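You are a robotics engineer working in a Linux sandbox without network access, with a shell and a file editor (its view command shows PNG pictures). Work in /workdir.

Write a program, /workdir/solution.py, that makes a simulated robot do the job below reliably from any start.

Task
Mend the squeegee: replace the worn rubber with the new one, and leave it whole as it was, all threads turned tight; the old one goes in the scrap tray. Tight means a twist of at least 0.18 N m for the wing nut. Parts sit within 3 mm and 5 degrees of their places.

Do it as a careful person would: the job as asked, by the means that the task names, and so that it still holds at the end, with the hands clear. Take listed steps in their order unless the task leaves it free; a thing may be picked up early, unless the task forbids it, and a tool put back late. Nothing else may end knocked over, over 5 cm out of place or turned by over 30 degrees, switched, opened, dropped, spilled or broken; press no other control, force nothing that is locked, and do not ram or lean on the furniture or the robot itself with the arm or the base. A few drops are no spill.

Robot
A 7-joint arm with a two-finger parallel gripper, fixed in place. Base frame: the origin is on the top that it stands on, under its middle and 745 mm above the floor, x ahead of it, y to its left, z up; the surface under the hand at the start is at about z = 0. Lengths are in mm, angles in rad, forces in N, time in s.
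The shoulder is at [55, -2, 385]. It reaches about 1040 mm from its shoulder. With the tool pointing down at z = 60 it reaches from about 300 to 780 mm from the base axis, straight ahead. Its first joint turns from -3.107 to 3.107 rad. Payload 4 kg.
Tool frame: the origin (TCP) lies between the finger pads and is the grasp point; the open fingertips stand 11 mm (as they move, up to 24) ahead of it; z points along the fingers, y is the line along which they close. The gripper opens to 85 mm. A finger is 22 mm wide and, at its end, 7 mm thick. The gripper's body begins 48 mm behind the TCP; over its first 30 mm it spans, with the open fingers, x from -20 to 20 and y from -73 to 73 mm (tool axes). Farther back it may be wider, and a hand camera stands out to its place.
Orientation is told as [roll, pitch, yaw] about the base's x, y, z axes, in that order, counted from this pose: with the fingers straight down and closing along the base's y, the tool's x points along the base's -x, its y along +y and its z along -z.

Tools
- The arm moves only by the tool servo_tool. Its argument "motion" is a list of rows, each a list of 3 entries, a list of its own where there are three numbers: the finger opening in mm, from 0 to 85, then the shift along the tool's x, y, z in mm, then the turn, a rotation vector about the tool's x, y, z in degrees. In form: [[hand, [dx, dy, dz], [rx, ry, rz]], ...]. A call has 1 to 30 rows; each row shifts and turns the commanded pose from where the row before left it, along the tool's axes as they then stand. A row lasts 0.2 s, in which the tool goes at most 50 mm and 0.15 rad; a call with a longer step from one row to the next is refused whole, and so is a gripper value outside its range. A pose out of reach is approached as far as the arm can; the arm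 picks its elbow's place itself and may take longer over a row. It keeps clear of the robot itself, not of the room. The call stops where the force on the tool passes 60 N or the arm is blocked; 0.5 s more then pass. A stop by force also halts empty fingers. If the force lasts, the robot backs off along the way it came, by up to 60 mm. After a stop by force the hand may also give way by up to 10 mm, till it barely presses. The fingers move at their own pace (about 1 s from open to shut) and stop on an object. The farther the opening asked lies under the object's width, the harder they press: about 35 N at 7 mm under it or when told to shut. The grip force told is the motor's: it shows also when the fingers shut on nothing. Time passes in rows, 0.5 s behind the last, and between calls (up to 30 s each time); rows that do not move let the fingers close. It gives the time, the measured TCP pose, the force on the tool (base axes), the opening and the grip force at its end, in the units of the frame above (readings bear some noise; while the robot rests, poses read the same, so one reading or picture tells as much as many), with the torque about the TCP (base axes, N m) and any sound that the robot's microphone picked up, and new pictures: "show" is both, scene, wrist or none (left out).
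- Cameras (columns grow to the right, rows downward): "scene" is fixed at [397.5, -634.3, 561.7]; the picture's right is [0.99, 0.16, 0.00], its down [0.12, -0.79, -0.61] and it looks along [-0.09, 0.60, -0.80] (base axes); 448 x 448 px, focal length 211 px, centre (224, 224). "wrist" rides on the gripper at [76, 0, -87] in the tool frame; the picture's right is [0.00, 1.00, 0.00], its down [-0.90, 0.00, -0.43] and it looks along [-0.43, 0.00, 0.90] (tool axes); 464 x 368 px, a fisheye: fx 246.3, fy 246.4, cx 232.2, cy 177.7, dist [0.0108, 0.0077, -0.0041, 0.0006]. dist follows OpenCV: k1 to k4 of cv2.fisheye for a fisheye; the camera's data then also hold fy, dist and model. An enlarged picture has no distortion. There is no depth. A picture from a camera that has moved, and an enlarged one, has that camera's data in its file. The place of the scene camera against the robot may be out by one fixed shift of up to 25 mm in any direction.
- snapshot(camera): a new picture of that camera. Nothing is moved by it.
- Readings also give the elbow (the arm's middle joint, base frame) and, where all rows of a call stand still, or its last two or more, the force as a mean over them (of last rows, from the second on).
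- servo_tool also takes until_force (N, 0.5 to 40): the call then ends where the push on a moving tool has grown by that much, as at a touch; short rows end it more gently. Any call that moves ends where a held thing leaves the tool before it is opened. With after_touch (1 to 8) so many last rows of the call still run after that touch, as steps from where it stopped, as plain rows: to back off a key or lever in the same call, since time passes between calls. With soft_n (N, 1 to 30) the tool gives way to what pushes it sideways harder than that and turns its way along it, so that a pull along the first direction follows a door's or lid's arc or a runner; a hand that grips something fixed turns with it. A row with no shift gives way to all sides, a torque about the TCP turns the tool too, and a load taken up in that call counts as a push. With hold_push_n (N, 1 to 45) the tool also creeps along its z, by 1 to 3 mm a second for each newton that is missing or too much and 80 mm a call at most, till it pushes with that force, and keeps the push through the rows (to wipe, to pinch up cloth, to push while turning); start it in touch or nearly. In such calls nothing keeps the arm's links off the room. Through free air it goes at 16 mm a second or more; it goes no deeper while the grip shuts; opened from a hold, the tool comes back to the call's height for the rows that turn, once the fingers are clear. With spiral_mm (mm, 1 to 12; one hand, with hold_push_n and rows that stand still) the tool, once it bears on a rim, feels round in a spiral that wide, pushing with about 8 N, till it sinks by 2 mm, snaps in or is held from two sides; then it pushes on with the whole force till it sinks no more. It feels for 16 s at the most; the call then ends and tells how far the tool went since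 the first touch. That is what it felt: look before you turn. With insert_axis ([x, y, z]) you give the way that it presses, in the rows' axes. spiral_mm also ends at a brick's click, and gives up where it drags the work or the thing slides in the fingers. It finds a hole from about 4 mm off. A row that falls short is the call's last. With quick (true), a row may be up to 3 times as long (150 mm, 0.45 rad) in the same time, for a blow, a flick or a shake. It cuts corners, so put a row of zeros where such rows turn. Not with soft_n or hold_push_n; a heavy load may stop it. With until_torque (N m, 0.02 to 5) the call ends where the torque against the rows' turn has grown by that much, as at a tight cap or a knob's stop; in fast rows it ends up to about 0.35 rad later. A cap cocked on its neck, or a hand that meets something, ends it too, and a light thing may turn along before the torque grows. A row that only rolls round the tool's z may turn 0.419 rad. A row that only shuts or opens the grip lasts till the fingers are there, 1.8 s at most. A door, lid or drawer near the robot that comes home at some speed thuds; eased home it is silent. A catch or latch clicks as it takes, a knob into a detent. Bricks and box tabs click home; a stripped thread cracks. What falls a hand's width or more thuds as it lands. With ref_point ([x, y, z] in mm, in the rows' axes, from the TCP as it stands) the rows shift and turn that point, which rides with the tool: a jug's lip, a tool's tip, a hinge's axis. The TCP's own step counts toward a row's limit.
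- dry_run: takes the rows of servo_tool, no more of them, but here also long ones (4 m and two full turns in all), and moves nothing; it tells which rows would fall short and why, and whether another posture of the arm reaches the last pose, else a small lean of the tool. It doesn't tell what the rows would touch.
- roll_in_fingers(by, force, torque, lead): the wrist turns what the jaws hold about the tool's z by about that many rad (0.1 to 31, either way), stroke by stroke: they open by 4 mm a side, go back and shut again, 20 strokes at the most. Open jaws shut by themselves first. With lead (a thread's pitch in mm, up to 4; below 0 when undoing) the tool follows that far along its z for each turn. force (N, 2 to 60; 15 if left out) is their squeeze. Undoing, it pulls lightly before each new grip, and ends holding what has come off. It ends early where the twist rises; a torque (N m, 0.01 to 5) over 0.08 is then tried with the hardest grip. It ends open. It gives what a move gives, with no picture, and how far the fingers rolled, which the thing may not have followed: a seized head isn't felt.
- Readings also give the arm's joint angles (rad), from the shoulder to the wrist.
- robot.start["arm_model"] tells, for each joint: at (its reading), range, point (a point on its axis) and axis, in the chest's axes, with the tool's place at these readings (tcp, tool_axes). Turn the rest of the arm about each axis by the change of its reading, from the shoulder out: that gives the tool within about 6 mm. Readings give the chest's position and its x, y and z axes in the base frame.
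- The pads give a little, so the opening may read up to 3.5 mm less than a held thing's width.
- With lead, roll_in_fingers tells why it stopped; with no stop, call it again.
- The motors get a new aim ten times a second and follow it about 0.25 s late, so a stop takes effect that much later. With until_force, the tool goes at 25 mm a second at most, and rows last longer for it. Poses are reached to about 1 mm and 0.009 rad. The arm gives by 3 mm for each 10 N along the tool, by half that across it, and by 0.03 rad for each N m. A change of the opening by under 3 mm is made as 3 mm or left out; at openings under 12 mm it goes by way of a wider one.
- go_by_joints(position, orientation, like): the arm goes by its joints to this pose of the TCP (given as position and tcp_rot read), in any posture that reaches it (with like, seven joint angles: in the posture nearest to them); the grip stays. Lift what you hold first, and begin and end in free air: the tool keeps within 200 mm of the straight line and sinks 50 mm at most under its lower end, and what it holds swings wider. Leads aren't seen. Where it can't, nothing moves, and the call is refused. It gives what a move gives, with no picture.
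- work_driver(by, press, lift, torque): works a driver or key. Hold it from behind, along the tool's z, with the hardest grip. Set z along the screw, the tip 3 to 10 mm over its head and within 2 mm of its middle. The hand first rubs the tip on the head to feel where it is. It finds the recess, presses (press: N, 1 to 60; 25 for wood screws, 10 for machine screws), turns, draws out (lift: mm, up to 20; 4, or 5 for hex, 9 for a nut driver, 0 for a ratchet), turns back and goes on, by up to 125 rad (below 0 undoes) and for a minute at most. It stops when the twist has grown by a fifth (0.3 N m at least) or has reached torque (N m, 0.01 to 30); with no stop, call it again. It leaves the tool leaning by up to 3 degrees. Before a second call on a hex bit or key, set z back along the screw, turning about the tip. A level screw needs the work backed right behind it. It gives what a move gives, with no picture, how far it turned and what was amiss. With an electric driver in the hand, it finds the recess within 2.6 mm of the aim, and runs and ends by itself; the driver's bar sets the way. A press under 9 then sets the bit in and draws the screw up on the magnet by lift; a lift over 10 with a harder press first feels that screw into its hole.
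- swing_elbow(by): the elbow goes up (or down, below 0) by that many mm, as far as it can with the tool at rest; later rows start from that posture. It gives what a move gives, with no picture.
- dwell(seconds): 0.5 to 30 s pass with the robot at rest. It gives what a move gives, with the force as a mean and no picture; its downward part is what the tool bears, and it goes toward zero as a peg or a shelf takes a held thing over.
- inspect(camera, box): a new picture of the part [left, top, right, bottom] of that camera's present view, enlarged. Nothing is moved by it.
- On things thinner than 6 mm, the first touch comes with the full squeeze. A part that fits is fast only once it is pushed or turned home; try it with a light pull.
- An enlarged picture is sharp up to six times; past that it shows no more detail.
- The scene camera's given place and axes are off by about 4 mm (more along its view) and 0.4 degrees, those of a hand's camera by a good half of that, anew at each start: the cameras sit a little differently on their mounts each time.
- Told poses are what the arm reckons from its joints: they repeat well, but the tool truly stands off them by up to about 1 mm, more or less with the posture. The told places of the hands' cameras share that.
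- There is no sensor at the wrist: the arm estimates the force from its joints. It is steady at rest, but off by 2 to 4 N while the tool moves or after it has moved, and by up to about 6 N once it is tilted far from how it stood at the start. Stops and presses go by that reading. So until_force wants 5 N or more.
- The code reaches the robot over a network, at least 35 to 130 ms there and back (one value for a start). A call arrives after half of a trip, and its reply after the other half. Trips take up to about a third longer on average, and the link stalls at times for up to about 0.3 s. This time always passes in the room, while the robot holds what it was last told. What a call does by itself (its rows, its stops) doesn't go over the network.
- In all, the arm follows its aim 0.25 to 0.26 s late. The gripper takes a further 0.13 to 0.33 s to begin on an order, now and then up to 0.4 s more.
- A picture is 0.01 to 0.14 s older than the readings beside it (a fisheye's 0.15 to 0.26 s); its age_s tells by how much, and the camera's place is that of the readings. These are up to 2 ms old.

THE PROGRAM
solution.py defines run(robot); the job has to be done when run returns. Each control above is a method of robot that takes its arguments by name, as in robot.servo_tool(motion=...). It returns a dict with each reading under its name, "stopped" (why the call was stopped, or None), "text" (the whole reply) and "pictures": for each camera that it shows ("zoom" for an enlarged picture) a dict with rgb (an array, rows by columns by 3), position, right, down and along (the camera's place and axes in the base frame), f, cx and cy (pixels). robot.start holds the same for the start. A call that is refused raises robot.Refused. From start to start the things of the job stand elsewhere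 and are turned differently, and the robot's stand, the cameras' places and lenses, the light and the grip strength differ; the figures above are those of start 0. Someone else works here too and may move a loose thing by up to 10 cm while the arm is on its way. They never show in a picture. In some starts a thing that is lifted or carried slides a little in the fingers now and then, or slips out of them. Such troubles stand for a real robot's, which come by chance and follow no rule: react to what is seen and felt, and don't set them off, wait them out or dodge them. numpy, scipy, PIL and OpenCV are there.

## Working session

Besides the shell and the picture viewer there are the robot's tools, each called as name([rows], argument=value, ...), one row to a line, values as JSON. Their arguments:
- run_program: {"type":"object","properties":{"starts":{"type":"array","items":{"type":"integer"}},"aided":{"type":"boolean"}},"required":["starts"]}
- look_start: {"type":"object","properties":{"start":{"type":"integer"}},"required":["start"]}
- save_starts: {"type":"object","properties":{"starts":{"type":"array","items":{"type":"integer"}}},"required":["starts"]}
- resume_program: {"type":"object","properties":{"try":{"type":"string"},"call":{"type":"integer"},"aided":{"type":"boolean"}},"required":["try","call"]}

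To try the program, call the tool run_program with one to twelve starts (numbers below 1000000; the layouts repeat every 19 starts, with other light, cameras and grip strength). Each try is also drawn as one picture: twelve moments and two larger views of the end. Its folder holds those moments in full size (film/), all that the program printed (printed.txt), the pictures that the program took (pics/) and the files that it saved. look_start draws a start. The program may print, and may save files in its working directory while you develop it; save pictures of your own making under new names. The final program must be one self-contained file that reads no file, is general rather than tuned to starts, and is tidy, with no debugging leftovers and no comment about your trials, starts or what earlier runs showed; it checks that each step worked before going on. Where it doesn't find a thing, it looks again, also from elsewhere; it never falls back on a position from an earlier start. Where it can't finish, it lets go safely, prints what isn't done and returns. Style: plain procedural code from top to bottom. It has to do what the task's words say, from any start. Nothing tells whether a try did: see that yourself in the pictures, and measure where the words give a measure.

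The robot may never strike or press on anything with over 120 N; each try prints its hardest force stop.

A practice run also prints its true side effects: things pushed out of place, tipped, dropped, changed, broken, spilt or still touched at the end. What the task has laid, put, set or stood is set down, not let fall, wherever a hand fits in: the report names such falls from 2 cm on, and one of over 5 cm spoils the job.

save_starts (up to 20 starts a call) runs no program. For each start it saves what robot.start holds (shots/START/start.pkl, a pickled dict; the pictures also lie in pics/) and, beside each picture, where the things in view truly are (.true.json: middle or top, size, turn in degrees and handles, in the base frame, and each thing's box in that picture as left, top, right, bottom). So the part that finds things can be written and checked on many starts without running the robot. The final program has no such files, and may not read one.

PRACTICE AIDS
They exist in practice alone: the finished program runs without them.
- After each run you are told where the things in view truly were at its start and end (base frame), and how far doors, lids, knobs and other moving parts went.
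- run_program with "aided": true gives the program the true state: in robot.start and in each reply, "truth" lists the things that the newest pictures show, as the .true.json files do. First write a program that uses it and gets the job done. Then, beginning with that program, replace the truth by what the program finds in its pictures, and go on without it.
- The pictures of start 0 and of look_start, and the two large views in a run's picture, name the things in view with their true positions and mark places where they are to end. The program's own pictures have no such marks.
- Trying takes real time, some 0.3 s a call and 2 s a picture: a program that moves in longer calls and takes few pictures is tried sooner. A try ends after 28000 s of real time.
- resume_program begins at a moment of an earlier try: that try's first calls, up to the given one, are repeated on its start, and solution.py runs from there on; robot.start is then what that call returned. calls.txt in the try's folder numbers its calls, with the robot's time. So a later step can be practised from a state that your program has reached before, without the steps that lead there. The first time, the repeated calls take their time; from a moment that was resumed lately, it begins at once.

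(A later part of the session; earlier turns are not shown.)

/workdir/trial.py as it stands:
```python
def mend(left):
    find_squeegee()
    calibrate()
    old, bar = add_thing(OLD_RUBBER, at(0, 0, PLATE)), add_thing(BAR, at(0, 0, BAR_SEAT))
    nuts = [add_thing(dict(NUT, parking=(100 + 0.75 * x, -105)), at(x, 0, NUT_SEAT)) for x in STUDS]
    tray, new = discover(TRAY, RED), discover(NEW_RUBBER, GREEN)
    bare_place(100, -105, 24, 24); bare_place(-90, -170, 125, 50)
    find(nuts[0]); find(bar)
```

run_program(starts=[0,1,2,4,5,6,8,10,11,12,17,18], aided=true)

```text
start 0: the program ran to its end; ended at 96 s after 70 calls; force stops 0; side effects: none; picture: runs/008_start0/film.png
truly, at the start (base frame, mm): new rubber middle [48.0, -285.0, 14.0], turned -118.0 degrees; clamp bar middle [360.0, -235.0, 39.0], turned 0.0 degrees; wing nut middle [285.0, -235.0, 54.0], turned 0.0 degrees; wing nut middle [360.0, -235.0, 54.0], turned 0.0 degrees; wing nut middle [435.0, -235.0, 54.0], turned 0.0 degrees; worn rubber middle [360.0, -246.0, 29.0], turned 0.0 degrees; scrap top [680.0, -235.0, 4.0], turned 0.0 degrees; wooden rest middle [-1.0, -192.0, 8.0], turned 7.0 degrees; squeegee handle middle [360.0, -200.0, 34.0], turned 0.0 degrees
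truly, at the end (base frame, mm): new rubber middle [48.0, -285.0, 14.0], turned -118.0 degrees; clamp bar middle [360.0, -235.0, 39.0], turned 0.0 degrees; wing nut middle [285.0, -235.0, 54.0], turned 0.0 degrees; wing nut middle [360.0, -235.0, 54.0], turned 0.0 degrees; wing nut middle [435.0, -235.0, 54.0], turned 0.0 degrees; worn rubber middle [360.0, -246.0, 29.0], turned 0.0 degrees; scrap top [680.0, -235.0, 4.0], turned 0.0 degrees; squeegee handle middle [360.0, -200.0, 34.0], turned 0.0 degrees; leaflet middle [380.0, 82.0, 133.0], turned 8.0 degrees; scrap tray middle [680.0, -235.0, 13.0], turned 0.0 degrees; wooden rest middle [-1.0, -192.0, 8.0], turned 7.0 degrees
The squeegee is mended.

start 1: the program ran to its end; ended at 92 s after 63 calls; force stops 0; side effects: none; picture: runs/008_start1/film.png
truly, at the start (base frame, mm): new rubber middle [179.0, 306.0, 21.0], turned 1.0 degrees; clamp bar middle [460.0, 215.0, 39.0], turned 0.0 degrees; wing nut middle [385.0, 215.0, 54.0], turned 0.0 degrees; wing nut middle [460.0, 215.0, 54.0], turned 0.0 degrees; wing nut middle [535.0, 215.0, 54.0], turned 0.0 degrees; worn rubber middle [460.0, 204.0, 29.0], turned 0.0 degrees; scrap top [780.0, 215.0, 4.0], turned 0.0 degrees; squeegee handle middle [460.0, 250.0, 34.0], turned 0.0 degrees; scrap tray middle [780.0, 215.0, 13.0], turned 0.0 degrees
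truly, at the end (base frame, mm): new rubber middle [179.0, 306.0, 21.0], turned 1.0 degrees; clamp bar middle [460.0, 215.0, 39.0], turned 0.0 degrees; wing nut middle [385.0, 215.0, 54.0], turned 0.0 degrees; wing nut middle [460.0, 215.0, 54.0], turned 0.0 degrees; wing nut middle [535.0, 215.0, 54.0], turned 0.0 degrees; worn rubber middle [460.0, 204.0, 29.0], turned 0.0 degrees; scrap top [780.0, 215.0, 4.0], turned 0.0 degrees; squeegee handle middle [460.0, 250.0, 34.0], turned 0.0 degrees; leaflet middle [543.0, 459.0, 133.0], turned -2.0 degrees; wooden rest middle [179.0, 306.0, 8.0], turned 1.0 degrees; scrap tray middle [780.0, 215.0, 13.0], turned 0.0 degrees
The squeegee is mended.

start 2: the program ran to its end; ended at 100 s after 63 calls; force stops 0; side effects: none; picture: runs/008_start2/film.png
truly, at the start (base frame, mm): new rubber middle [200.0, 301.0, 14.0], turned 91.0 degrees; clamp bar middle [360.0, 215.0, 39.0], turned 0.0 degrees; wing nut middle [285.0, 215.0, 54.0], turned 0.0 degrees; wing nut middle [360.0, 215.0, 54.0], turned 0.0 degrees; wing nut middle [435.0, 215.0, 54.0], turned 0.0 degrees; worn rubber middle [360.0, 204.0, 29.0], turned 0.0 degrees; scrap top [680.0, 215.0, 4.0], turned 0.0 degrees; leaflet middle [481.0, 485.0, 133.0], turned 6.0 degrees; squeegee handle middle [360.0, 250.0, 34.0], turned 0.0 degrees
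truly, at the end (base frame, mm): new rubber middle [200.0, 301.0, 14.0], turned 91.0 degrees; clamp bar middle [360.0, 215.0, 39.0], turned 0.0 degrees; wing nut middle [285.0, 215.0, 54.0], turned 0.0 degrees; wing nut middle [360.0, 215.0, 54.0], turned 0.0 degrees; wing nut middle [435.0, 215.0, 54.0], turned 0.0 degrees; worn rubber middle [360.0, 204.0, 29.0], turned 0.0 degrees; scrap top [680.0, 215.0, 4.0], turned 0.0 degrees; squeegee handle middle [360.0, 250.0, 34.0], turned 0.0 degrees; leaflet middle [481.0, 485.0, 133.0], turned 6.0 degrees; scrap tray middle [680.0, 215.0, 13.0], turned 0.0 degrees; wooden rest middle [40.0, 194.0, 8.0], turned 0.0 degrees
The squeegee is mended.

start 4: the program ran to its end; ended at 100 s after 64 calls; force stops 0; side effects: none; picture: runs/008_start4/film.png
truly, at the start (base frame, mm): new rubber middle [215.0, 236.0, 14.0], turned 80.0 degrees; clamp bar middle [460.0, 215.0, 39.0], turned 0.0 degrees; wing nut middle [385.0, 215.0, 54.0], turned 0.0 degrees; wing nut middle [460.0, 215.0, 54.0], turned 0.0 degrees; wing nut middle [535.0, 215.0, 54.0], turned 0.0 degrees; worn rubber middle [460.0, 204.0, 29.0], turned 0.0 degrees; scrap top [780.0, 215.0, 4.0], turned 0.0 degrees; squeegee handle middle [460.0, 250.0, 34.0], turned 0.0 degrees; wooden rest middle [90.0, 182.0, 8.0], turned -6.0 degrees; leaflet middle [451.0, 559.0, 133.0], turned 2.0 degrees
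truly, at the end (base frame, mm): new rubber middle [215.0, 236.0, 14.0], turned 80.0 degrees; clamp bar middle [460.0, 215.0, 39.0], turned 0.0 degrees; wing nut middle [385.0, 215.0, 54.0], turned 0.0 degrees; wing nut middle [460.0, 215.0, 54.0], turned 0.0 degrees; wing nut middle [535.0, 215.0, 54.0], turned 0.0 degrees; worn rubber middle [460.0, 204.0, 29.0], turned 0.0 degrees; scrap top [780.0, 215.0, 4.0], turned 0.0 degrees; squeegee handle middle [460.0, 250.0, 34.0], turned 0.0 degrees; leaflet middle [451.0, 559.0, 133.0], turned 2.0 degrees; scrap tray middle [780.0, 215.0, 13.0], turned 0.0 degrees; wooden rest middle [90.0, 182.0, 8.0], turned -6.0 degrees
The squeegee is mended.

start 5: the program ran to its end; ended at 88 s after 63 calls; force stops 0; side effects: none; picture: runs/008_start5/film.png
truly, at the start (base frame, mm): new rubber middle [294.0, 277.0, 14.0], turned -81.0 degrees; clamp bar middle [460.0, 215.0, 39.0], turned 0.0 degrees; wing nut middle [385.0, 215.0, 54.0], turned 0.0 degrees; wing nut middle [460.0, 215.0, 54.0], turned 0.0 degrees; wing nut middle [535.0, 215.0, 54.0], turned 0.0 degrees; worn rubber middle [460.0, 204.0, 29.0], turned 0.0 degrees; scrap top [780.0, 215.0, 4.0], turned 0.0 degrees; squeegee handle middle [460.0, 250.0, 34.0], turned 0.0 degrees; leaflet middle [546.0, 528.0, 133.0], turned 5.0 degrees; wooden rest middle [140.0, 194.0, 8.0], turned 0.0 degrees
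truly, at the end (base frame, mm): new rubber middle [294.0, 277.0, 14.0], turned -81.0 degrees; clamp bar middle [460.0, 215.0, 39.0], turned 0.0 degrees; wing nut middle [385.0, 215.0, 54.0], turned 0.0 degrees; wing nut middle [460.0, 215.0, 54.0], turned 0.0 degrees; wing nut middle [535.0, 215.0, 54.0], turned 0.0 degrees; worn rubber middle [460.0, 204.0, 29.0], turned 0.0 degrees; scrap top [780.0, 215.0, 4.0], turned 0.0 degrees; squeegee handle middle [460.0, 250.0, 34.0], turned 0.0 degrees; leaflet middle [546.0, 528.0, 133.0], turned 5.0 degrees; wooden rest middle [140.0, 194.0, 8.0], turned 0.0 degrees; scrap tray middle [780.0, 215.0, 13.0], turned 0.0 degrees
The squeegee is mended.

start 6: the program ran to its end; ended at 97 s after 65 calls; force stops 0; side effects: none; picture: runs/008_start6/film.png
truly, at the start (base frame, mm): new rubber middle [105.0, 243.0, 21.0], turned 4.0 degrees; clamp bar middle [460.0, 215.0, 39.0], turned 0.0 degrees; wing nut middle [385.0, 215.0, 54.0], turned 0.0 degrees; wing nut middle [460.0, 215.0, 54.0], turned 0.0 degrees; wing nut middle [535.0, 215.0, 54.0], turned 0.0 degrees; worn rubber middle [460.0, 204.0, 29.0], turned 0.0 degrees; scrap top [780.0, 215.0, 4.0], turned 0.0 degrees; leaflet middle [417.0, 443.0, 133.0], turned 7.0 degrees; squeegee handle middle [460.0, 250.0, 34.0], turned 0.0 degrees; wooden rest middle [105.0, 243.0, 8.0], turned 4.0 degrees
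truly, at the end (base frame, mm): new rubber middle [105.0, 243.0, 21.0], turned 4.0 degrees; clamp bar middle [460.0, 215.0, 39.0], turned 0.0 degrees; wing nut middle [385.0, 215.0, 54.0], turned 0.0 degrees; wing nut middle [460.0, 215.0, 54.0], turned 0.0 degrees; wing nut middle [535.0, 215.0, 54.0], turned 0.0 degrees; worn rubber middle [460.0, 204.0, 29.0], turned 0.0 degrees; scrap top [780.0, 215.0, 4.0], turned 0.0 degrees; squeegee handle middle [460.0, 250.0, 34.0], turned 0.0 degrees; leaflet middle [417.0, 443.0, 133.0], turned 7.0 degrees; scrap tray middle [780.0, 215.0, 13.0], turned 0.0 degrees; wooden rest middle [105.0, 243.0, 8.0], turned 4.0 degrees
The squeegee is mended.

start 8: the program ran to its end; ended at 97 s after 65 calls; force stops 0; side effects: none; picture: runs/008_start8/film.png
truly, at the start (base frame, mm): new rubber middle [828.0, 259.0, 21.0], turned -160.0 degrees; clamp bar middle [490.0, 235.0, 39.0], turned 180.0 degrees; wing nut middle [565.0, 235.0, 54.0], turned 180.0 degrees; wing nut middle [490.0, 235.0, 54.0], turned 180.0 degrees; wing nut middle [415.0, 235.0, 54.0], turned 180.0 degrees; worn rubber middle [490.0, 246.0, 29.0], turned 180.0 degrees; scrap top [170.0, 235.0, 4.0], turned 180.0 degrees; leaflet middle [538.0, -99.0, 133.0], turned -176.0 degrees; squeegee handle middle [490.0, 199.0, 34.0], turned 180.0 degrees
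truly, at the end (base frame, mm): new rubber middle [828.0, 259.0, 21.0], turned -160.0 degrees; clamp bar middle [490.0, 235.0, 39.0], turned 180.0 degrees; wing nut middle [565.0, 235.0, 54.0], turned 180.0 degrees; wing nut middle [490.0, 235.0, 54.0], turned 180.0 degrees; wing nut middle [415.0, 235.0, 54.0], turned 180.0 degrees; worn rubber middle [490.0, 246.0, 29.0], turned 180.0 degrees; scrap top [170.0, 235.0, 4.0], turned 180.0 degrees; squeegee handle middle [490.0, 199.0, 34.0], turned 180.0 degrees; leaflet middle [538.0, -99.0, 133.0], turned -176.0 degrees; scrap tray middle [170.0, 235.0, 13.0], turned 180.0 degrees; wooden rest middle [828.0, 259.0, 8.0], turned -160.0 degrees
The squeegee is mended.

start 10: the program ran to its end; ended at 93 s after 65 calls; force stops 0; side effects: none; picture: runs/008_start10/film.png
truly, at the start (base frame, mm): new rubber middle [152.0, 268.0, 16.0], turned 163.0 degrees; clamp bar middle [460.0, 215.0, 39.0], turned 0.0 degrees; wing nut middle [385.0, 215.0, 54.0], turned 0.0 degrees; wing nut middle [460.0, 215.0, 54.0], turned 0.0 degrees; wing nut middle [535.0, 215.0, 54.0], turned 0.0 degrees; worn rubber middle [460.0, 204.0, 29.0], turned 0.0 degrees; scrap top [780.0, 215.0, 4.0], turned 0.0 degrees; squeegee handle middle [460.0, 250.0, 34.0], turned 0.0 degrees; leaflet middle [562.0, 505.0, 133.0], turned 4.0 degrees; wooden rest middle [132.0, 319.0, 8.0], turned -20.0 degrees
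truly, at the end (base frame, mm): new rubber middle [152.0, 268.0, 16.0], turned 163.0 degrees; clamp bar middle [460.0, 215.0, 39.0], turned 0.0 degrees; wing nut middle [385.0, 215.0, 54.0], turned 0.0 degrees; wing nut middle [460.0, 215.0, 54.0], turned 0.0 degrees; wing nut middle [535.0, 215.0, 54.0], turned 0.0 degrees; worn rubber middle [460.0, 204.0, 29.0], turned 0.0 degrees; scrap top [780.0, 215.0, 4.0], turned 0.0 degrees; squeegee handle middle [460.0, 250.0, 34.0], turned 0.0 degrees; leaflet middle [562.0, 505.0, 133.0], turned 4.0 degrees; scrap tray middle [780.0, 215.0, 13.0], turned 0.0 degrees; wooden rest middle [132.0, 319.0, 8.0], turned -20.0 degrees
The squeegee is mended.

start 11: the program ran to its end; ended at 98 s after 71 calls; force stops 0; side effects: none; picture: runs/008_start11/film.png
truly, at the start (base frame, mm): new rubber middle [386.0, 207.0, 5.0], turned 76.0 degrees; clamp bar middle [285.0, 360.0, 39.0], turned 90.0 degrees; wing nut middle [285.0, 285.0, 54.0], turned 90.0 degrees; wing nut middle [285.0, 360.0, 54.0], turned 90.0 degrees; wing nut middle [285.0, 435.0, 54.0], turned 90.0 degrees; worn rubber middle [296.0, 360.0, 29.0], turned 90.0 degrees; scrap top [285.0, 680.0, 4.0], turned 90.0 degrees; leaflet middle [-7.0, 455.0, 133.0], turned 70.0 degrees; squeegee handle middle [249.0, 360.0, 34.0], turned 90.0 degrees; scrap tray middle [285.0, 680.0, 13.0], turned 90.0 degrees
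truly, at the end (base frame, mm): new rubber middle [386.0, 207.0, 5.0], turned 76.0 degrees; clamp bar middle [285.0, 360.0, 39.0], turned 90.0 degrees; wing nut middle [285.0, 285.0, 54.0], turned 90.0 degrees; wing nut middle [285.0, 360.0, 54.0], turned 90.0 degrees; wing nut middle [285.0, 435.0, 54.0], turned 90.0 degrees; worn rubber middle [296.0, 360.0, 29.0], turned 90.0 degrees; scrap top [285.0, 680.0, 4.0], turned 90.0 degrees; squeegee handle middle [249.0, 360.0, 34.0], turned 90.0 degrees; leaflet middle [-7.0, 455.0, 133.0], turned 70.0 degrees; wooden rest middle [314.0, 52.0, 8.0], turned 98.0 degrees; scrap tray middle [285.0, 680.0, 13.0], turned 90.0 degrees
The squeegee is mended.

start 12: the program ran to its end; ended at 89 s after 65 calls; force stops 0; side effects: none; picture: runs/008_start12/film.png
truly, at the start (base frame, mm): new rubber middle [197.0, -297.0, 5.0], turned -164.0 degrees; clamp bar middle [460.0, -185.0, 39.0], turned 0.0 degrees; wing nut middle [385.0, -185.0, 54.0], turned 0.0 degrees; wing nut middle [460.0, -185.0, 54.0], turned 0.0 degrees; wing nut middle [535.0, -185.0, 54.0], turned 0.0 degrees; worn rubber middle [460.0, -196.0, 29.0], turned 0.0 degrees; scrap top [780.0, -185.0, 4.0], turned 0.0 degrees; wooden rest middle [140.0, -206.0, 8.0], turned 0.0 degrees
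truly, at the end (base frame, mm): new rubber middle [197.0, -297.0, 5.0], turned -164.0 degrees; clamp bar middle [460.0, -185.0, 39.0], turned 0.0 degrees; wing nut middle [385.0, -185.0, 54.0], turned 0.0 degrees; wing nut middle [460.0, -185.0, 54.0], turned 0.0 degrees; wing nut middle [535.0, -185.0, 54.0], turned 0.0 degrees; worn rubber middle [460.0, -196.0, 29.0], turned 0.0 degrees; scrap top [780.0, -185.0, 4.0], turned 0.0 degrees; squeegee handle middle [460.0, -150.0, 34.0], turned 0.0 degrees; leaflet middle [412.0, 94.0, 133.0], turned -9.0 degrees; scrap tray middle [780.0, -185.0, 13.0], turned 0.0 degrees; wooden rest middle [140.0, -206.0, 8.0], turned 0.0 degrees
The squeegee is mended.

start 17: the program ran to its end; ended at 96 s after 71 calls; force stops 0; side effects: none; picture: runs/008_start17/film.png
truly, at the start (base frame, mm): new rubber middle [146.0, -267.0, 5.0], turned -20.0 degrees; clamp bar middle [460.0, -185.0, 39.0], turned 0.0 degrees; wing nut middle [385.0, -185.0, 54.0], turned 0.0 degrees; wing nut middle [460.0, -185.0, 54.0], turned 0.0 degrees; worn rubber middle [460.0, -196.0, 29.0], turned 0.0 degrees; scrap top [780.0, -185.0, 4.0], turned 0.0 degrees; squeegee handle middle [460.0, -150.0, 34.0], turned 0.0 degrees; wooden rest middle [157.0, -192.0, 8.0], turned -9.0 degrees
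truly, at the end (base frame, mm): new rubber middle [146.0, -267.0, 5.0], turned -20.0 degrees; clamp bar middle [460.0, -185.0, 39.0], turned 0.0 degrees; wing nut middle [385.0, -185.0, 54.0], turned 0.0 degrees; wing nut middle [460.0, -185.0, 54.0], turned 0.0 degrees; wing nut middle [535.0, -185.0, 54.0], turned 0.0 degrees; worn rubber middle [460.0, -196.0, 29.0], turned 0.0 degrees; scrap top [780.0, -185.0, 4.0], turned 0.0 degrees; squeegee handle middle [460.0, -150.0, 34.0], turned 0.0 degrees; leaflet middle [426.0, 92.0, 133.0], turned -15.0 degrees; wooden rest middle [157.0, -192.0, 8.0], turned -9.0 degrees; scrap tray middle [780.0, -185.0, 13.0], turned 0.0 degrees
The squeegee is mended.

start 18: the program ran to its end; ended at 101 s after 71 calls; force stops 0; side effects: none; picture: runs/008_start18/film.png
truly, at the start (base frame, mm): new rubber middle [223.0, -245.0, 7.0], turned -133.0 degrees; clamp bar middle [456.0, 124.0, 39.0], turned 45.0 degrees; wing nut middle [403.0, 71.0, 54.0], turned 45.0 degrees; wing nut middle [456.0, 124.0, 54.0], turned 45.0 degrees; wing nut middle [509.0, 177.0, 54.0], turned 45.0 degrees; worn rubber middle [464.0, 116.0, 29.0], turned 45.0 degrees; scrap top [682.0, 350.0, 4.0], turned 45.0 degrees; squeegee handle middle [431.0, 149.0, 34.0], turned 45.0 degrees
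truly, at the end (base frame, mm): new rubber middle [223.0, -245.0, 7.0], turned -133.0 degrees; clamp bar middle [456.0, 124.0, 39.0], turned 45.0 degrees; wing nut middle [403.0, 71.0, 54.0], turned 45.0 degrees; wing nut middle [456.0, 124.0, 54.0], turned 45.0 degrees; wing nut middle [509.0, 177.0, 54.0], turned 45.0 degrees; worn rubber middle [464.0, 116.0, 29.0], turned 45.0 degrees; scrap top [682.0, 350.0, 4.0], turned 45.0 degrees; squeegee handle middle [431.0, 149.0, 34.0], turned 45.0 degrees; leaflet middle [325.0, 374.0, 133.0], turned 44.0 degrees; scrap tray middle [682.0, 350.0, 13.0], turned 45.0 degrees; wooden rest middle [252.0, -151.0, 8.0], turned 35.0 degrees
The squeegee is mended.
```

```bash
cd /workdir && cut -c1-150 runs/008_start2/notes.txt; for s in 0 1 4 5 6 8 10 11 12 17 18; do echo "== $s"; grep -v -E 'best_fit|discover|>  *$' runs/008_start$s/notes.txt | sed -E 's/^[0-9]+ [0-9]+ +//; s/study (the|a) //' | cut -c1-120 | grep -v -E '^spot|^bare|^calib'; done; grep -h -E 'best_fit' runs/008*/notes.txt | awk '{printf "%s ", $6}'; echo; grep -h bare runs/008*/notes.txt | awk '{printf "%s %s; ", $6,$7}'
```

```text
5 4  best_fit model = (0.65 <359.2 222.3 -6.4 y-0.2 t0.0>)
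5 4 spot_squeegee = <359.2 222.3 0.0 y-0.2 t0.0>
8 9 best_fit model = (0.89 <2.2 -10.2 -0.4 y0.3 t0.0>)
11 15  best_fit model = (0.76 <1.4 4.4 -1.5 y0.0 t0.5>)
14 20  best_fit model = (0.72 <1.2 0.5 -1.7 y-0.1 t0.8>)
17 25  best_fit model = (0.76 <-2.3 1.2 -1.4 y-0.1 t0.5>)
20 31  best_fit model = (0.75 <-2.1 4.7 -1.2 y-0.0 t0.4>)
20 31 calibrate = None ([-0.79, -0.5, -2.06, 0.21, -0.04, -0.01] [360.93, 214.96] 0.1)
20 31 > discover the scrap tray 3
29 47  study the scrap tray = (0.79 <320.2 1.3 0.0 y0.4 t0.0>) err [1.1, 1.8, -0.5] yaw 1 tilt 0
29 47 discover = the scrap tray
29 47 > discover the new rubber 1
44 73  study the new rubber = (0.93 <-168.3 85.9 5.7 y91.0 t19.4>) err [1.3, -0.2, -0.4] yaw 0 tilt 20
44 73 discover = the new rubber
47 80 bare_place 100 = <99.0 -105.0 0.0 y0.0 t0.0>
50 83 bare_place -90 = <-90.0 -171.0 0.0 y0.0 t0.0>
56 91 study a wing nut = (0.81 <-75.1 0.2 44.6 y-179.9 t1.2>) err [1.0, 0.0, -0.2] yaw 0 tilt 0
62 97 study the clamp bar = (0.75 <-0.9 -0.1 40.8 y-180.0 t0.5>) err [-0.0, -0.1, 7.8] yaw 0 tilt 0
== 0
scrap tray = (0.83 <319.9 1.6 -0.0 y0.3 t0.0>) err [0.7, 2.6, -0.5] yaw 0 tilt 0
new rubber = (0.9 <-303.0 -55.0 10.2 y-117.5 t4.5>) err [0.0, -0.3, 0.8] yaw 1 tilt 5
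wing nut = (0.82 <-74.6 0.2 45.5 y0.0 t1.1>) err [1.4, 0.5, 0.8] yaw 0 tilt 0
clamp bar = (0.73 <-0.1 1.0 33.2 y-179.9 t5.6>) err [0.7, 0.9, 0.2] yaw 0 tilt 0
== 1
scrap tray = (0.82 <320.2 2.1 -0.0 y-0.1 t0.0>) err [0.5, 2.4, -0.5] yaw 0 tilt 0
new rubber = (0.95 <-281.0 102.7 16.1 y1.3 t1.2>) err [0.3, -1.0, -0.6] yaw 0 tilt 0
wing nut = (0.81 <-75.1 0.4 45.2 y-0.1 t0.1>) err [0.3, -0.6, 0.5] yaw 0 tilt 0
clamp bar = (0.73 <-0.4 0.9 33.7 y-0.0 t6.2>) err [0.0, -0.5, 0.7] yaw 0 tilt 0
== 4
scrap tray = (0.8 <321.0 2.4 -0.0 y-0.1 t0.0>) err [1.3, 5.4, -0.5] yaw 0 tilt 0
STOP  (out of reach, approached as far as the arm can: row 17 (row 17: joint 4 at its end (1 is at the shoulder); short 
STOP  (out of reach, approached as far as the arm can: row 1 (row 1: joint 4 at its end (1 is at the shoulder); short by
travel <-244.5 -59.6 115.0 y-0.2 t180.0> = False p [219.0, 159.0, 132.2] F [-1.9, 0.1, 0.5] Tz 0.01 w 85.2 j [-0.0, 1.2,
new rubber = (0.91 <-257.3 23.2 13.4 y80.1 t17.0>) err [-0.4, 1.3, 0.4] yaw 0 tilt 17
wing nut = (0.82 <-74.9 0.3 45.3 y179.9 t0.8>) err [0.5, 2.0, 0.5] yaw 0 tilt 0
clamp bar = (0.72 <-0.2 0.9 34.1 y-180.0 t5.4>) err [0.1, 2.3, 1.0] yaw 0 tilt 0
== 5
scrap tray = (0.81 <319.8 2.1 -0.0 y180.0 t0.0>) err [-0.9, 2.5, -0.5] yaw 0 tilt 0
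new rubber = (0.89 <-154.2 64.0 12.1 y-81.6 t13.2>) err [-0.7, -0.5, 0.0] yaw -0 tilt 14
wing nut = (0.83 <-75.3 0.2 44.7 y180.0 t0.7>) err [-0.9, -0.4, -0.0] yaw 0 tilt 0
clamp bar = (0.74 <-0.2 1.0 33.4 y0.0 t6.5>) err [-0.8, -0.1, 0.4] yaw 0 tilt 0
== 6
scrap tray = (0.8 <320.3 2.4 -0.0 y-0.1 t0.0>) err [-0.2, 4.1, -0.5] yaw 0 tilt 0
STOP  (out of reach, approached as far as the arm can: row 18 (row 18: joint 4 at its end (1 is at the shoulder); short 
STOP  (out of reach, approached as far as the arm can: row 1 (row 1: joint 4 at its end (1 is at the shoulder); short by
travel <-338.2 -23.0 117.7 y-0.2 t177.1> = False p [121.9, 194.4, 148.9] F [-1.1, -1.1, 1.6] Tz -0.06 w 85.2 j [0.4, 1.1
STOP  (out of reach, approached as far as the arm can: row 3 (row 3: joint 4 at its end (1 is at the shoulder); short by
STOP  (out of reach, approached as far as the arm can: row 1 (row 1: joint 4 at its end (1 is at the shoulder); short by
travel <-351.5 -20.0 131.3 y4.3 t180.0> = False p [112.9, 215.3, 131.5] F [0.1, 0.5, -0.7] Tz -0.03 w 85.2 j [0.5, 1.2, 
new rubber = (0.95 <-355.8 39.3 16.4 y4.3 t0.3>) err [-0.6, 0.4, -0.2] yaw 0 tilt 0
wing nut = (0.82 <-74.4 0.2 45.5 y-0.2 t0.4>) err [0.2, 0.9, 0.7] yaw -0 tilt 0
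clamp bar = (0.74 <-0.3 0.8 33.9 y-0.1 t6.5>) err [-0.8, 1.1, 0.8] yaw 0 tilt 0
== 8
scrap tray = (0.62 <321.5 2.4 -0.0 y-0.2 t0.0>) err [-1.6, -2.1, -0.5] yaw -0 tilt 0
STOP  (out of reach, approached as far as the arm can: row 15 (row 15: joint 4 at its end (1 is at the shoulder); short 
new rubber = (0.94 <-341.6 -13.6 16.7 y20.3 t1.0>) err [-0.3, 0.2, 0.0] yaw 0 tilt 0
wing nut = (0.78 <-75.1 0.0 45.3 y-0.1 t0.9>) err [0.1, 0.3, 0.6] yaw -0 tilt 0
clamp bar = (0.72 <0.2 0.6 33.2 y-0.1 t4.3>) err [-0.3, 0.1, 0.2] yaw -0 tilt 0
== 10
scrap tray = (0.81 <320.0 2.5 -0.0 y-0.1 t0.0>) err [-0.2, 1.8, -0.5] yaw -0 tilt 0
STOP  (out of reach, approached as far as the arm can: row 17 (row 17: joint 4 at its end (1 is at the shoulder); short 
STOP  (out of reach, approached as far as the arm can: row 4 (row 4: joint 4, 7 at its end (1 is at the shoulder); short
STOP  (out of reach, approached as far as the arm can: row 1 (row 1: joint 4, 7 at its end (1 is at the shoulder); short
travel <-327.6 -14.4 126.7 y-16.6 t180.0> = False p [136.4, 211.9, 127.3] F [-0.2, -0.1, -1.7] Tz 0.09 w 85.3 j [0.4, 1.
new rubber = (0.95 <-310.5 42.7 11.5 y163.4 t5.8>) err [-0.1, -1.1, 0.2] yaw 0 tilt 6
wing nut = (0.83 <-74.6 0.4 45.4 y0.0 t0.6>) err [0.2, -0.7, 0.7] yaw 0 tilt 0
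clamp bar = (0.75 <-0.2 1.2 34.0 y-179.9 t7.0>) err [-0.4, -0.6, 0.9] yaw 0 tilt 0
== 11
STOP  (out of reach, approached as far as the arm can: row 10 (row 10: joint 4 at its end (1 is at the shoulder); short 
STOP  (out of reach, approached as far as the arm can: row 1 (row 1: joint 4 at its end (1 is at the shoulder); short by
travel <384.1 -3.9 200.0 y-90.0 t180.0> = False p [312.8, 659.2, 291.4] F [2.0, -0.4, 0.7] Tz 0.06 w 85.3 j [1.2, 1.3, 0
scrap tray = (0.78 <320.7 3.1 0.0 y-0.1 t0.0>) err [-3.9, 1.6, -0.5] yaw -0 tilt 0
new rubber = (0.95 <-150.8 -90.2 0.5 y-13.8 t1.2>) err [-0.5, 0.6, -0.2] yaw 0 tilt 0
wing nut = (0.81 <-74.8 0.0 45.7 y0.0 t0.7>) err [-0.5, 1.3, 0.9] yaw 0 tilt 0
clamp bar = (0.75 <-0.2 1.4 33.8 y-0.0 t7.5>) err [-1.2, 0.7, 0.7] yaw 0 tilt 0
== 12
STOP  (out of reach, approached as far as the arm can: row 13 (row 13: joint 4 at its end (1 is at the shoulder); short 
scrap tray = (0.76 <320.5 1.3 -0.0 y179.9 t0.0>) err [1.1, 0.1, -0.5] yaw -0 tilt 0
new rubber = (0.92 <-260.1 -123.9 0.4 y-164.1 t0.1>) err [0.3, -1.5, -0.2] yaw -0 tilt 0
wing nut = (0.81 <-75.4 0.0 44.3 y0.1 t0.7>) err [0.4, -0.5, -0.4] yaw 0 tilt 0
clamp bar = (0.72 <-0.2 0.8 33.5 y-179.9 t6.8>) err [0.4, -0.5, 0.5] yaw 0 tilt 0
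== 17
STOP  (out of reach, approached as far as the arm can: row 13 (row 13: joint 4 at its end (1 is at the shoulder); short 
scrap tray = (0.82 <320.6 2.6 -0.0 y0.1 t0.0>) err [0.8, 3.2, -0.5] yaw 0 tilt 0
new rubber = (0.92 <-310.6 -71.8 0.4 y-20.0 t1.0>) err [-0.3, 0.6, -0.2] yaw -0 tilt 0
wing nut = (0.81 <-75.0 -0.0 45.5 y-179.9 t1.0>) err [0.4, 0.7, 0.8] yaw 0 tilt 0
clamp bar = (0.72 <-0.0 0.7 33.4 y0.1 t5.8>) err [0.2, 0.8, 0.3] yaw 0 tilt 0
== 18
scrap tray = (0.82 <322.0 4.0 -0.0 y-0.1 t0.0>) err [0.5, 3.4, -0.5] yaw -0 tilt 0
new rubber = (0.89 <-424.0 -109.1 2.0 y-177.7 t4.2>) err [1.6, 0.1, 0.3] yaw 0 tilt 3
wing nut = (0.81 <-75.3 -0.4 44.7 y0.0 t1.3>) err [0.6, -0.2, -0.0] yaw -0 tilt 0
clamp bar = (0.7 <-0.5 0.5 33.4 y0.1 t5.1>) err [0.4, -0.4, 0.3] yaw -0 tilt 0
(0.88 (0.88 (0.83 (0.78 (0.81 (0.77 (0.91 (0.91 (0.79 (0.75 (0.79 (0.76 (0.93 (0.91 (0.81 (0.76 (0.78 (0.81 (0.88 (0.88 (0.81 (0.77 (0.79 (0.75 (0.88 (0.84 (0.79 (0.77 (0.77 (0.78 (0.87 (0.81 (0.8 (0.76 (0.79 (0.76 (0.76 (0.76 (0.8 (0.74 (0.8 (0.77 (0.65 (0.89 (0.76 (0.72 (0.76 (0.75 (0.57 (0.91 (0.77 (0.72 (0.75 (0.77 (0.66 (0.93 (0.77 (0.74 (0.79 (0.79 (0.68 (0.92 (0.77 (0.75 (0.77 (0.76 (0.85 (0.75 (0.8 (0.77 (0.77 (0.77 
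<99.0 -105.0; <-90.0 -171.0; <99.0 -105.0; <-90.0 -171.0; <99.0 -105.0; <-90.0 -171.0; <99.0 -105.0; <-90.0 -210.0; <99.0 -105.0; <-87.0 -189.0; <99.0 -105.0; <-75.0 -180.0; <99.0 -105.0; <-90.0 -171.0; <99.0 -105.0; <-90.0 -171.0; <99.0 -105.0; <-90.0 -171.0; <99.0 -105.0; <-90.0 -171.0; <99.0 -105.0; <-90.0 -171.0; <99.0 -105.0; <-90.0 -171.0; 
```

```bash
cd /workdir && ls && wc -l p1.py p2.py p3.py devlog.py && cat p1.py
```

```text
__pycache__
aided.py
dev.py
devlog.py
ev.py
geo.py
hist.py
lib0.py
mk.sh
mont.py
motion.py
nt.sh
old
p1.py
p2.py
p3.py
pics
pk.py
runs
shots
show.py
solution.py
start0
t1.py
t10.py
t2.py
t3.py
t4.py
t5.py
t6.py
t7.py
t8.py
t9.py
tmp
trial.py
x1.py
  187 p1.py
  381 p2.py
  590 p3.py
   93 devlog.py
 1251 total
"""Mends the squeegee: takes off the wing nuts, the clamp bar and the worn rubber, and builds it up with the new rubber."""
import itertools
import math

import cv2
import numpy as np
from scipy.optimize import least_squares
from scipy.spatial import ConvexHull
from scipy.spatial.transform import Rotation

UP = np.array([0.0, 0.0, 1.0])
FINGERS_DOWN = np.diag([-1.0, 1.0, -1.0])
STILL = [0.0, 0.0, 0.0]
arm = {}


def first(items):
    return items[0]


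def wrap(angle):
    return (angle + math.pi) % (2 * math.pi) - math.pi


def rot(vector):
    return Rotation.from_rotvec(vector).as_matrix()


def rotvec(R):
    return Rotation.from_matrix(R).as_rotvec()


def pose(p, R):
    T = np.eye(4)
    T[:3, :3], T[:3, 3] = R, p
    return T


def shift(x, y, z):
    return pose([x, y, z], np.eye(3))


def turn(x, y, z):
    return pose(STILL, rot([x, y, z]))


def twist(x):
    return pose(x[:3], rot(x[3:]))


def untwist(T):
    return np.r_[T[:3, 3], rotvec(T[:3, :3])]


def flat(p, yaw):
    return pose(p, rot(yaw * UP))


def upright(p, yaw):
    """Tool pose with the fingers straight down."""
    return pose(p, rot(yaw * UP) @ FINGERS_DOWN)


def raised(T, dz):
    return shift(0, 0, dz) @ T


def apply(T, points):
    return np.asarray(points, float) @ T[:3, :3].T + T[:3, 3]


def yaw_of(T):
    return math.atan2(T[1, 0], T[0, 0])


def tilt_of(T):
    return math.acos(np.clip(T[2, 2], -1, 1))


def near(A, B, distance, angle):
    return np.linalg.norm(A[:3, 3] - B[:3, 3]) < distance and np.linalg.norm(rotvec(A[:3, :3].T @ B[:3, :3])) < angle


def here():
    reply = arm["reply"]
    return pose(reply["position"], Rotation.from_euler("xyz", reply["tcp_rot"]).as_matrix() @ FINGERS_DOWN)


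def tip_length(opening):
    """How far the fingertips stand ahead of the TCP."""
    return float(np.interp(opening, [0, 24, 35, 50, 60, 72, 85], [24.0, 24.0, 23.0, 20.9, 18.9, 15.5, 10.8]))


def lean_and_yaw(T):
    axis = np.cross(-UP, T[:3, 2])
    lean = axis / max(np.linalg.norm(axis), 1e-9) * math.acos(np.clip(-T[2, 2], -1, 1))
    return lean, yaw_of(rot(-lean) @ T[:3, :3] @ FINGERS_DOWN)


def wrist_centre(T):
    return T[:3, 3] - arm["hand_length"] * T[:3, 2] - arm["shoulder"]


def bearing(T):
    return math.atan2(*wrist_centre(T)[1::-1])


def wrist_roll(T):
    """About the angle that the last joint has at this pose."""
    return wrap(lean_and_yaw(T)[1] - bearing(T) - math.pi)


def present_roll():
    joint = arm["reply"]["joint angles"][6]
    return joint + wrap(wrist_roll(here()) - joint)


def begin(robot):
    start = robot.start
    model = start["arm_model"]
    arm.update(robot=robot, reply=start, hand=min(start["grip_width"], 85.0), load=None)
    arm["shoulder"] = np.array([*model["point"][0][:2], model["point"][1][2]]) + start["chest position"]
    arm["hand_length"] = float(np.linalg.norm(np.subtract(model["point"][5], model["tcp"])))


def run_rows(rows, **options):
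    """Runs any number of rows; gives the reason of a stop, or None."""
    for i in range(0, len(rows), 30):
        arm["reply"] = arm["robot"].servo_tool(motion=rows[i:i + 30], show="none", **options)
        arm["hand"] = rows[i:i + 30][-1][0]
        if arm["reply"]["stopped"]:
            return arm["reply"]["stopped"]
    return None


def rows_through(poses, hand):
    """Rows count from the measured pose, which takes out the arm's present error."""
    rows, last = [], here()
    for T in poses:
        step = np.linalg.inv(last) @ T
        along, about = np.round(step[:3, 3], 1), np.round(np.degrees(rotvec(step[:3, :3])), 1)
        rows.append([float(hand), along.tolist(), about.tolist()])
        last = last @ pose(along, rot(np.radians(about)))
    return rows


def line(A, B, step):
    about = rotvec(A[:3, :3].T @ B[:3, :3])
    n = max(1, math.ceil(max(np.linalg.norm(B[:3, 3] - A[:3, 3]) / step, np.linalg.norm(about) / 0.14)))
    return [pose(A[:3, 3] + (B[:3, 3] - A[:3, 3]) * k / n, A[:3, :3] @ rot(about * k / n)) for k in range(1, n + 1)]


def move(T, step=30.0, **options):
    return run_rows(rows_through(line(here(), T, step), arm["hand"]), **options)


def grip(hand):
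    run_rows([[float(hand), STILL, STILL]])
    return arm["reply"]["grip_width"]


def roll_rows(angle, rise, hand, pace=0.4):
    """Rows that turn the hand about its own axis, counter-clockwise from above, and draw it back by rise."""
    n = max(1, math.ceil(abs(angle) / pace))
    turns = np.diff(np.round(np.linspace(0, -math.degrees(angle), n + 1), 1))
    shifts = np.diff(np.round(np.linspace(0, -rise, n + 1), 1))
    return [[float(hand), [0.0, 0.0, round(float(s), 1)], [0.0, 0.0, round(float(t), 1)]] for s, t in zip(shifts, turns)]


def route(A, B, step):
    """Poses from A to B that go round the arm's base and keep the last joint within its range."""
    (lean_a, yaw_a), (lean_b, _) = lean_and_yaw(A), lean_and_yaw(B)
    roll_a, roll_b = present_roll(), wrist_roll(B)
    if abs(roll_b) > 2.95 and abs(roll_b - roll_a) > math.pi:
        roll_b -= math.copysign(2 * math.pi, roll_b)
    spin = wrap(bearing(B) - bearing(A)) + roll_b - roll_a
    a, b, centre = A[:3, 3], B[:3, 3], arm["shoulder"][:2]
    n = max(1, math.ceil(max(1.2 * np.linalg.norm(b - a) / step, (abs(spin) + np.linalg.norm(lean_b - lean_a)) / 0.135)))
    nearest = min(300.0, np.linalg.norm(a[:2] - centre), np.linalg.norm(b[:2] - centre))
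    poses = []
    for part in np.arange(1, n + 1) / n:
        p = a + (b - a) * part
        p[:2] = centre + (p[:2] - centre) * max(1.0, nearest / max(np.linalg.norm(p[:2] - centre), 1.0))
        goal = pose(p, rot(lean_a + (lean_b - lean_a) * part) @ upright(STILL, yaw_a + spin * part)[:3, :3])
        poses += line(poses[-1] if poses else A, goal, 1.1 * step)
    return poses
```

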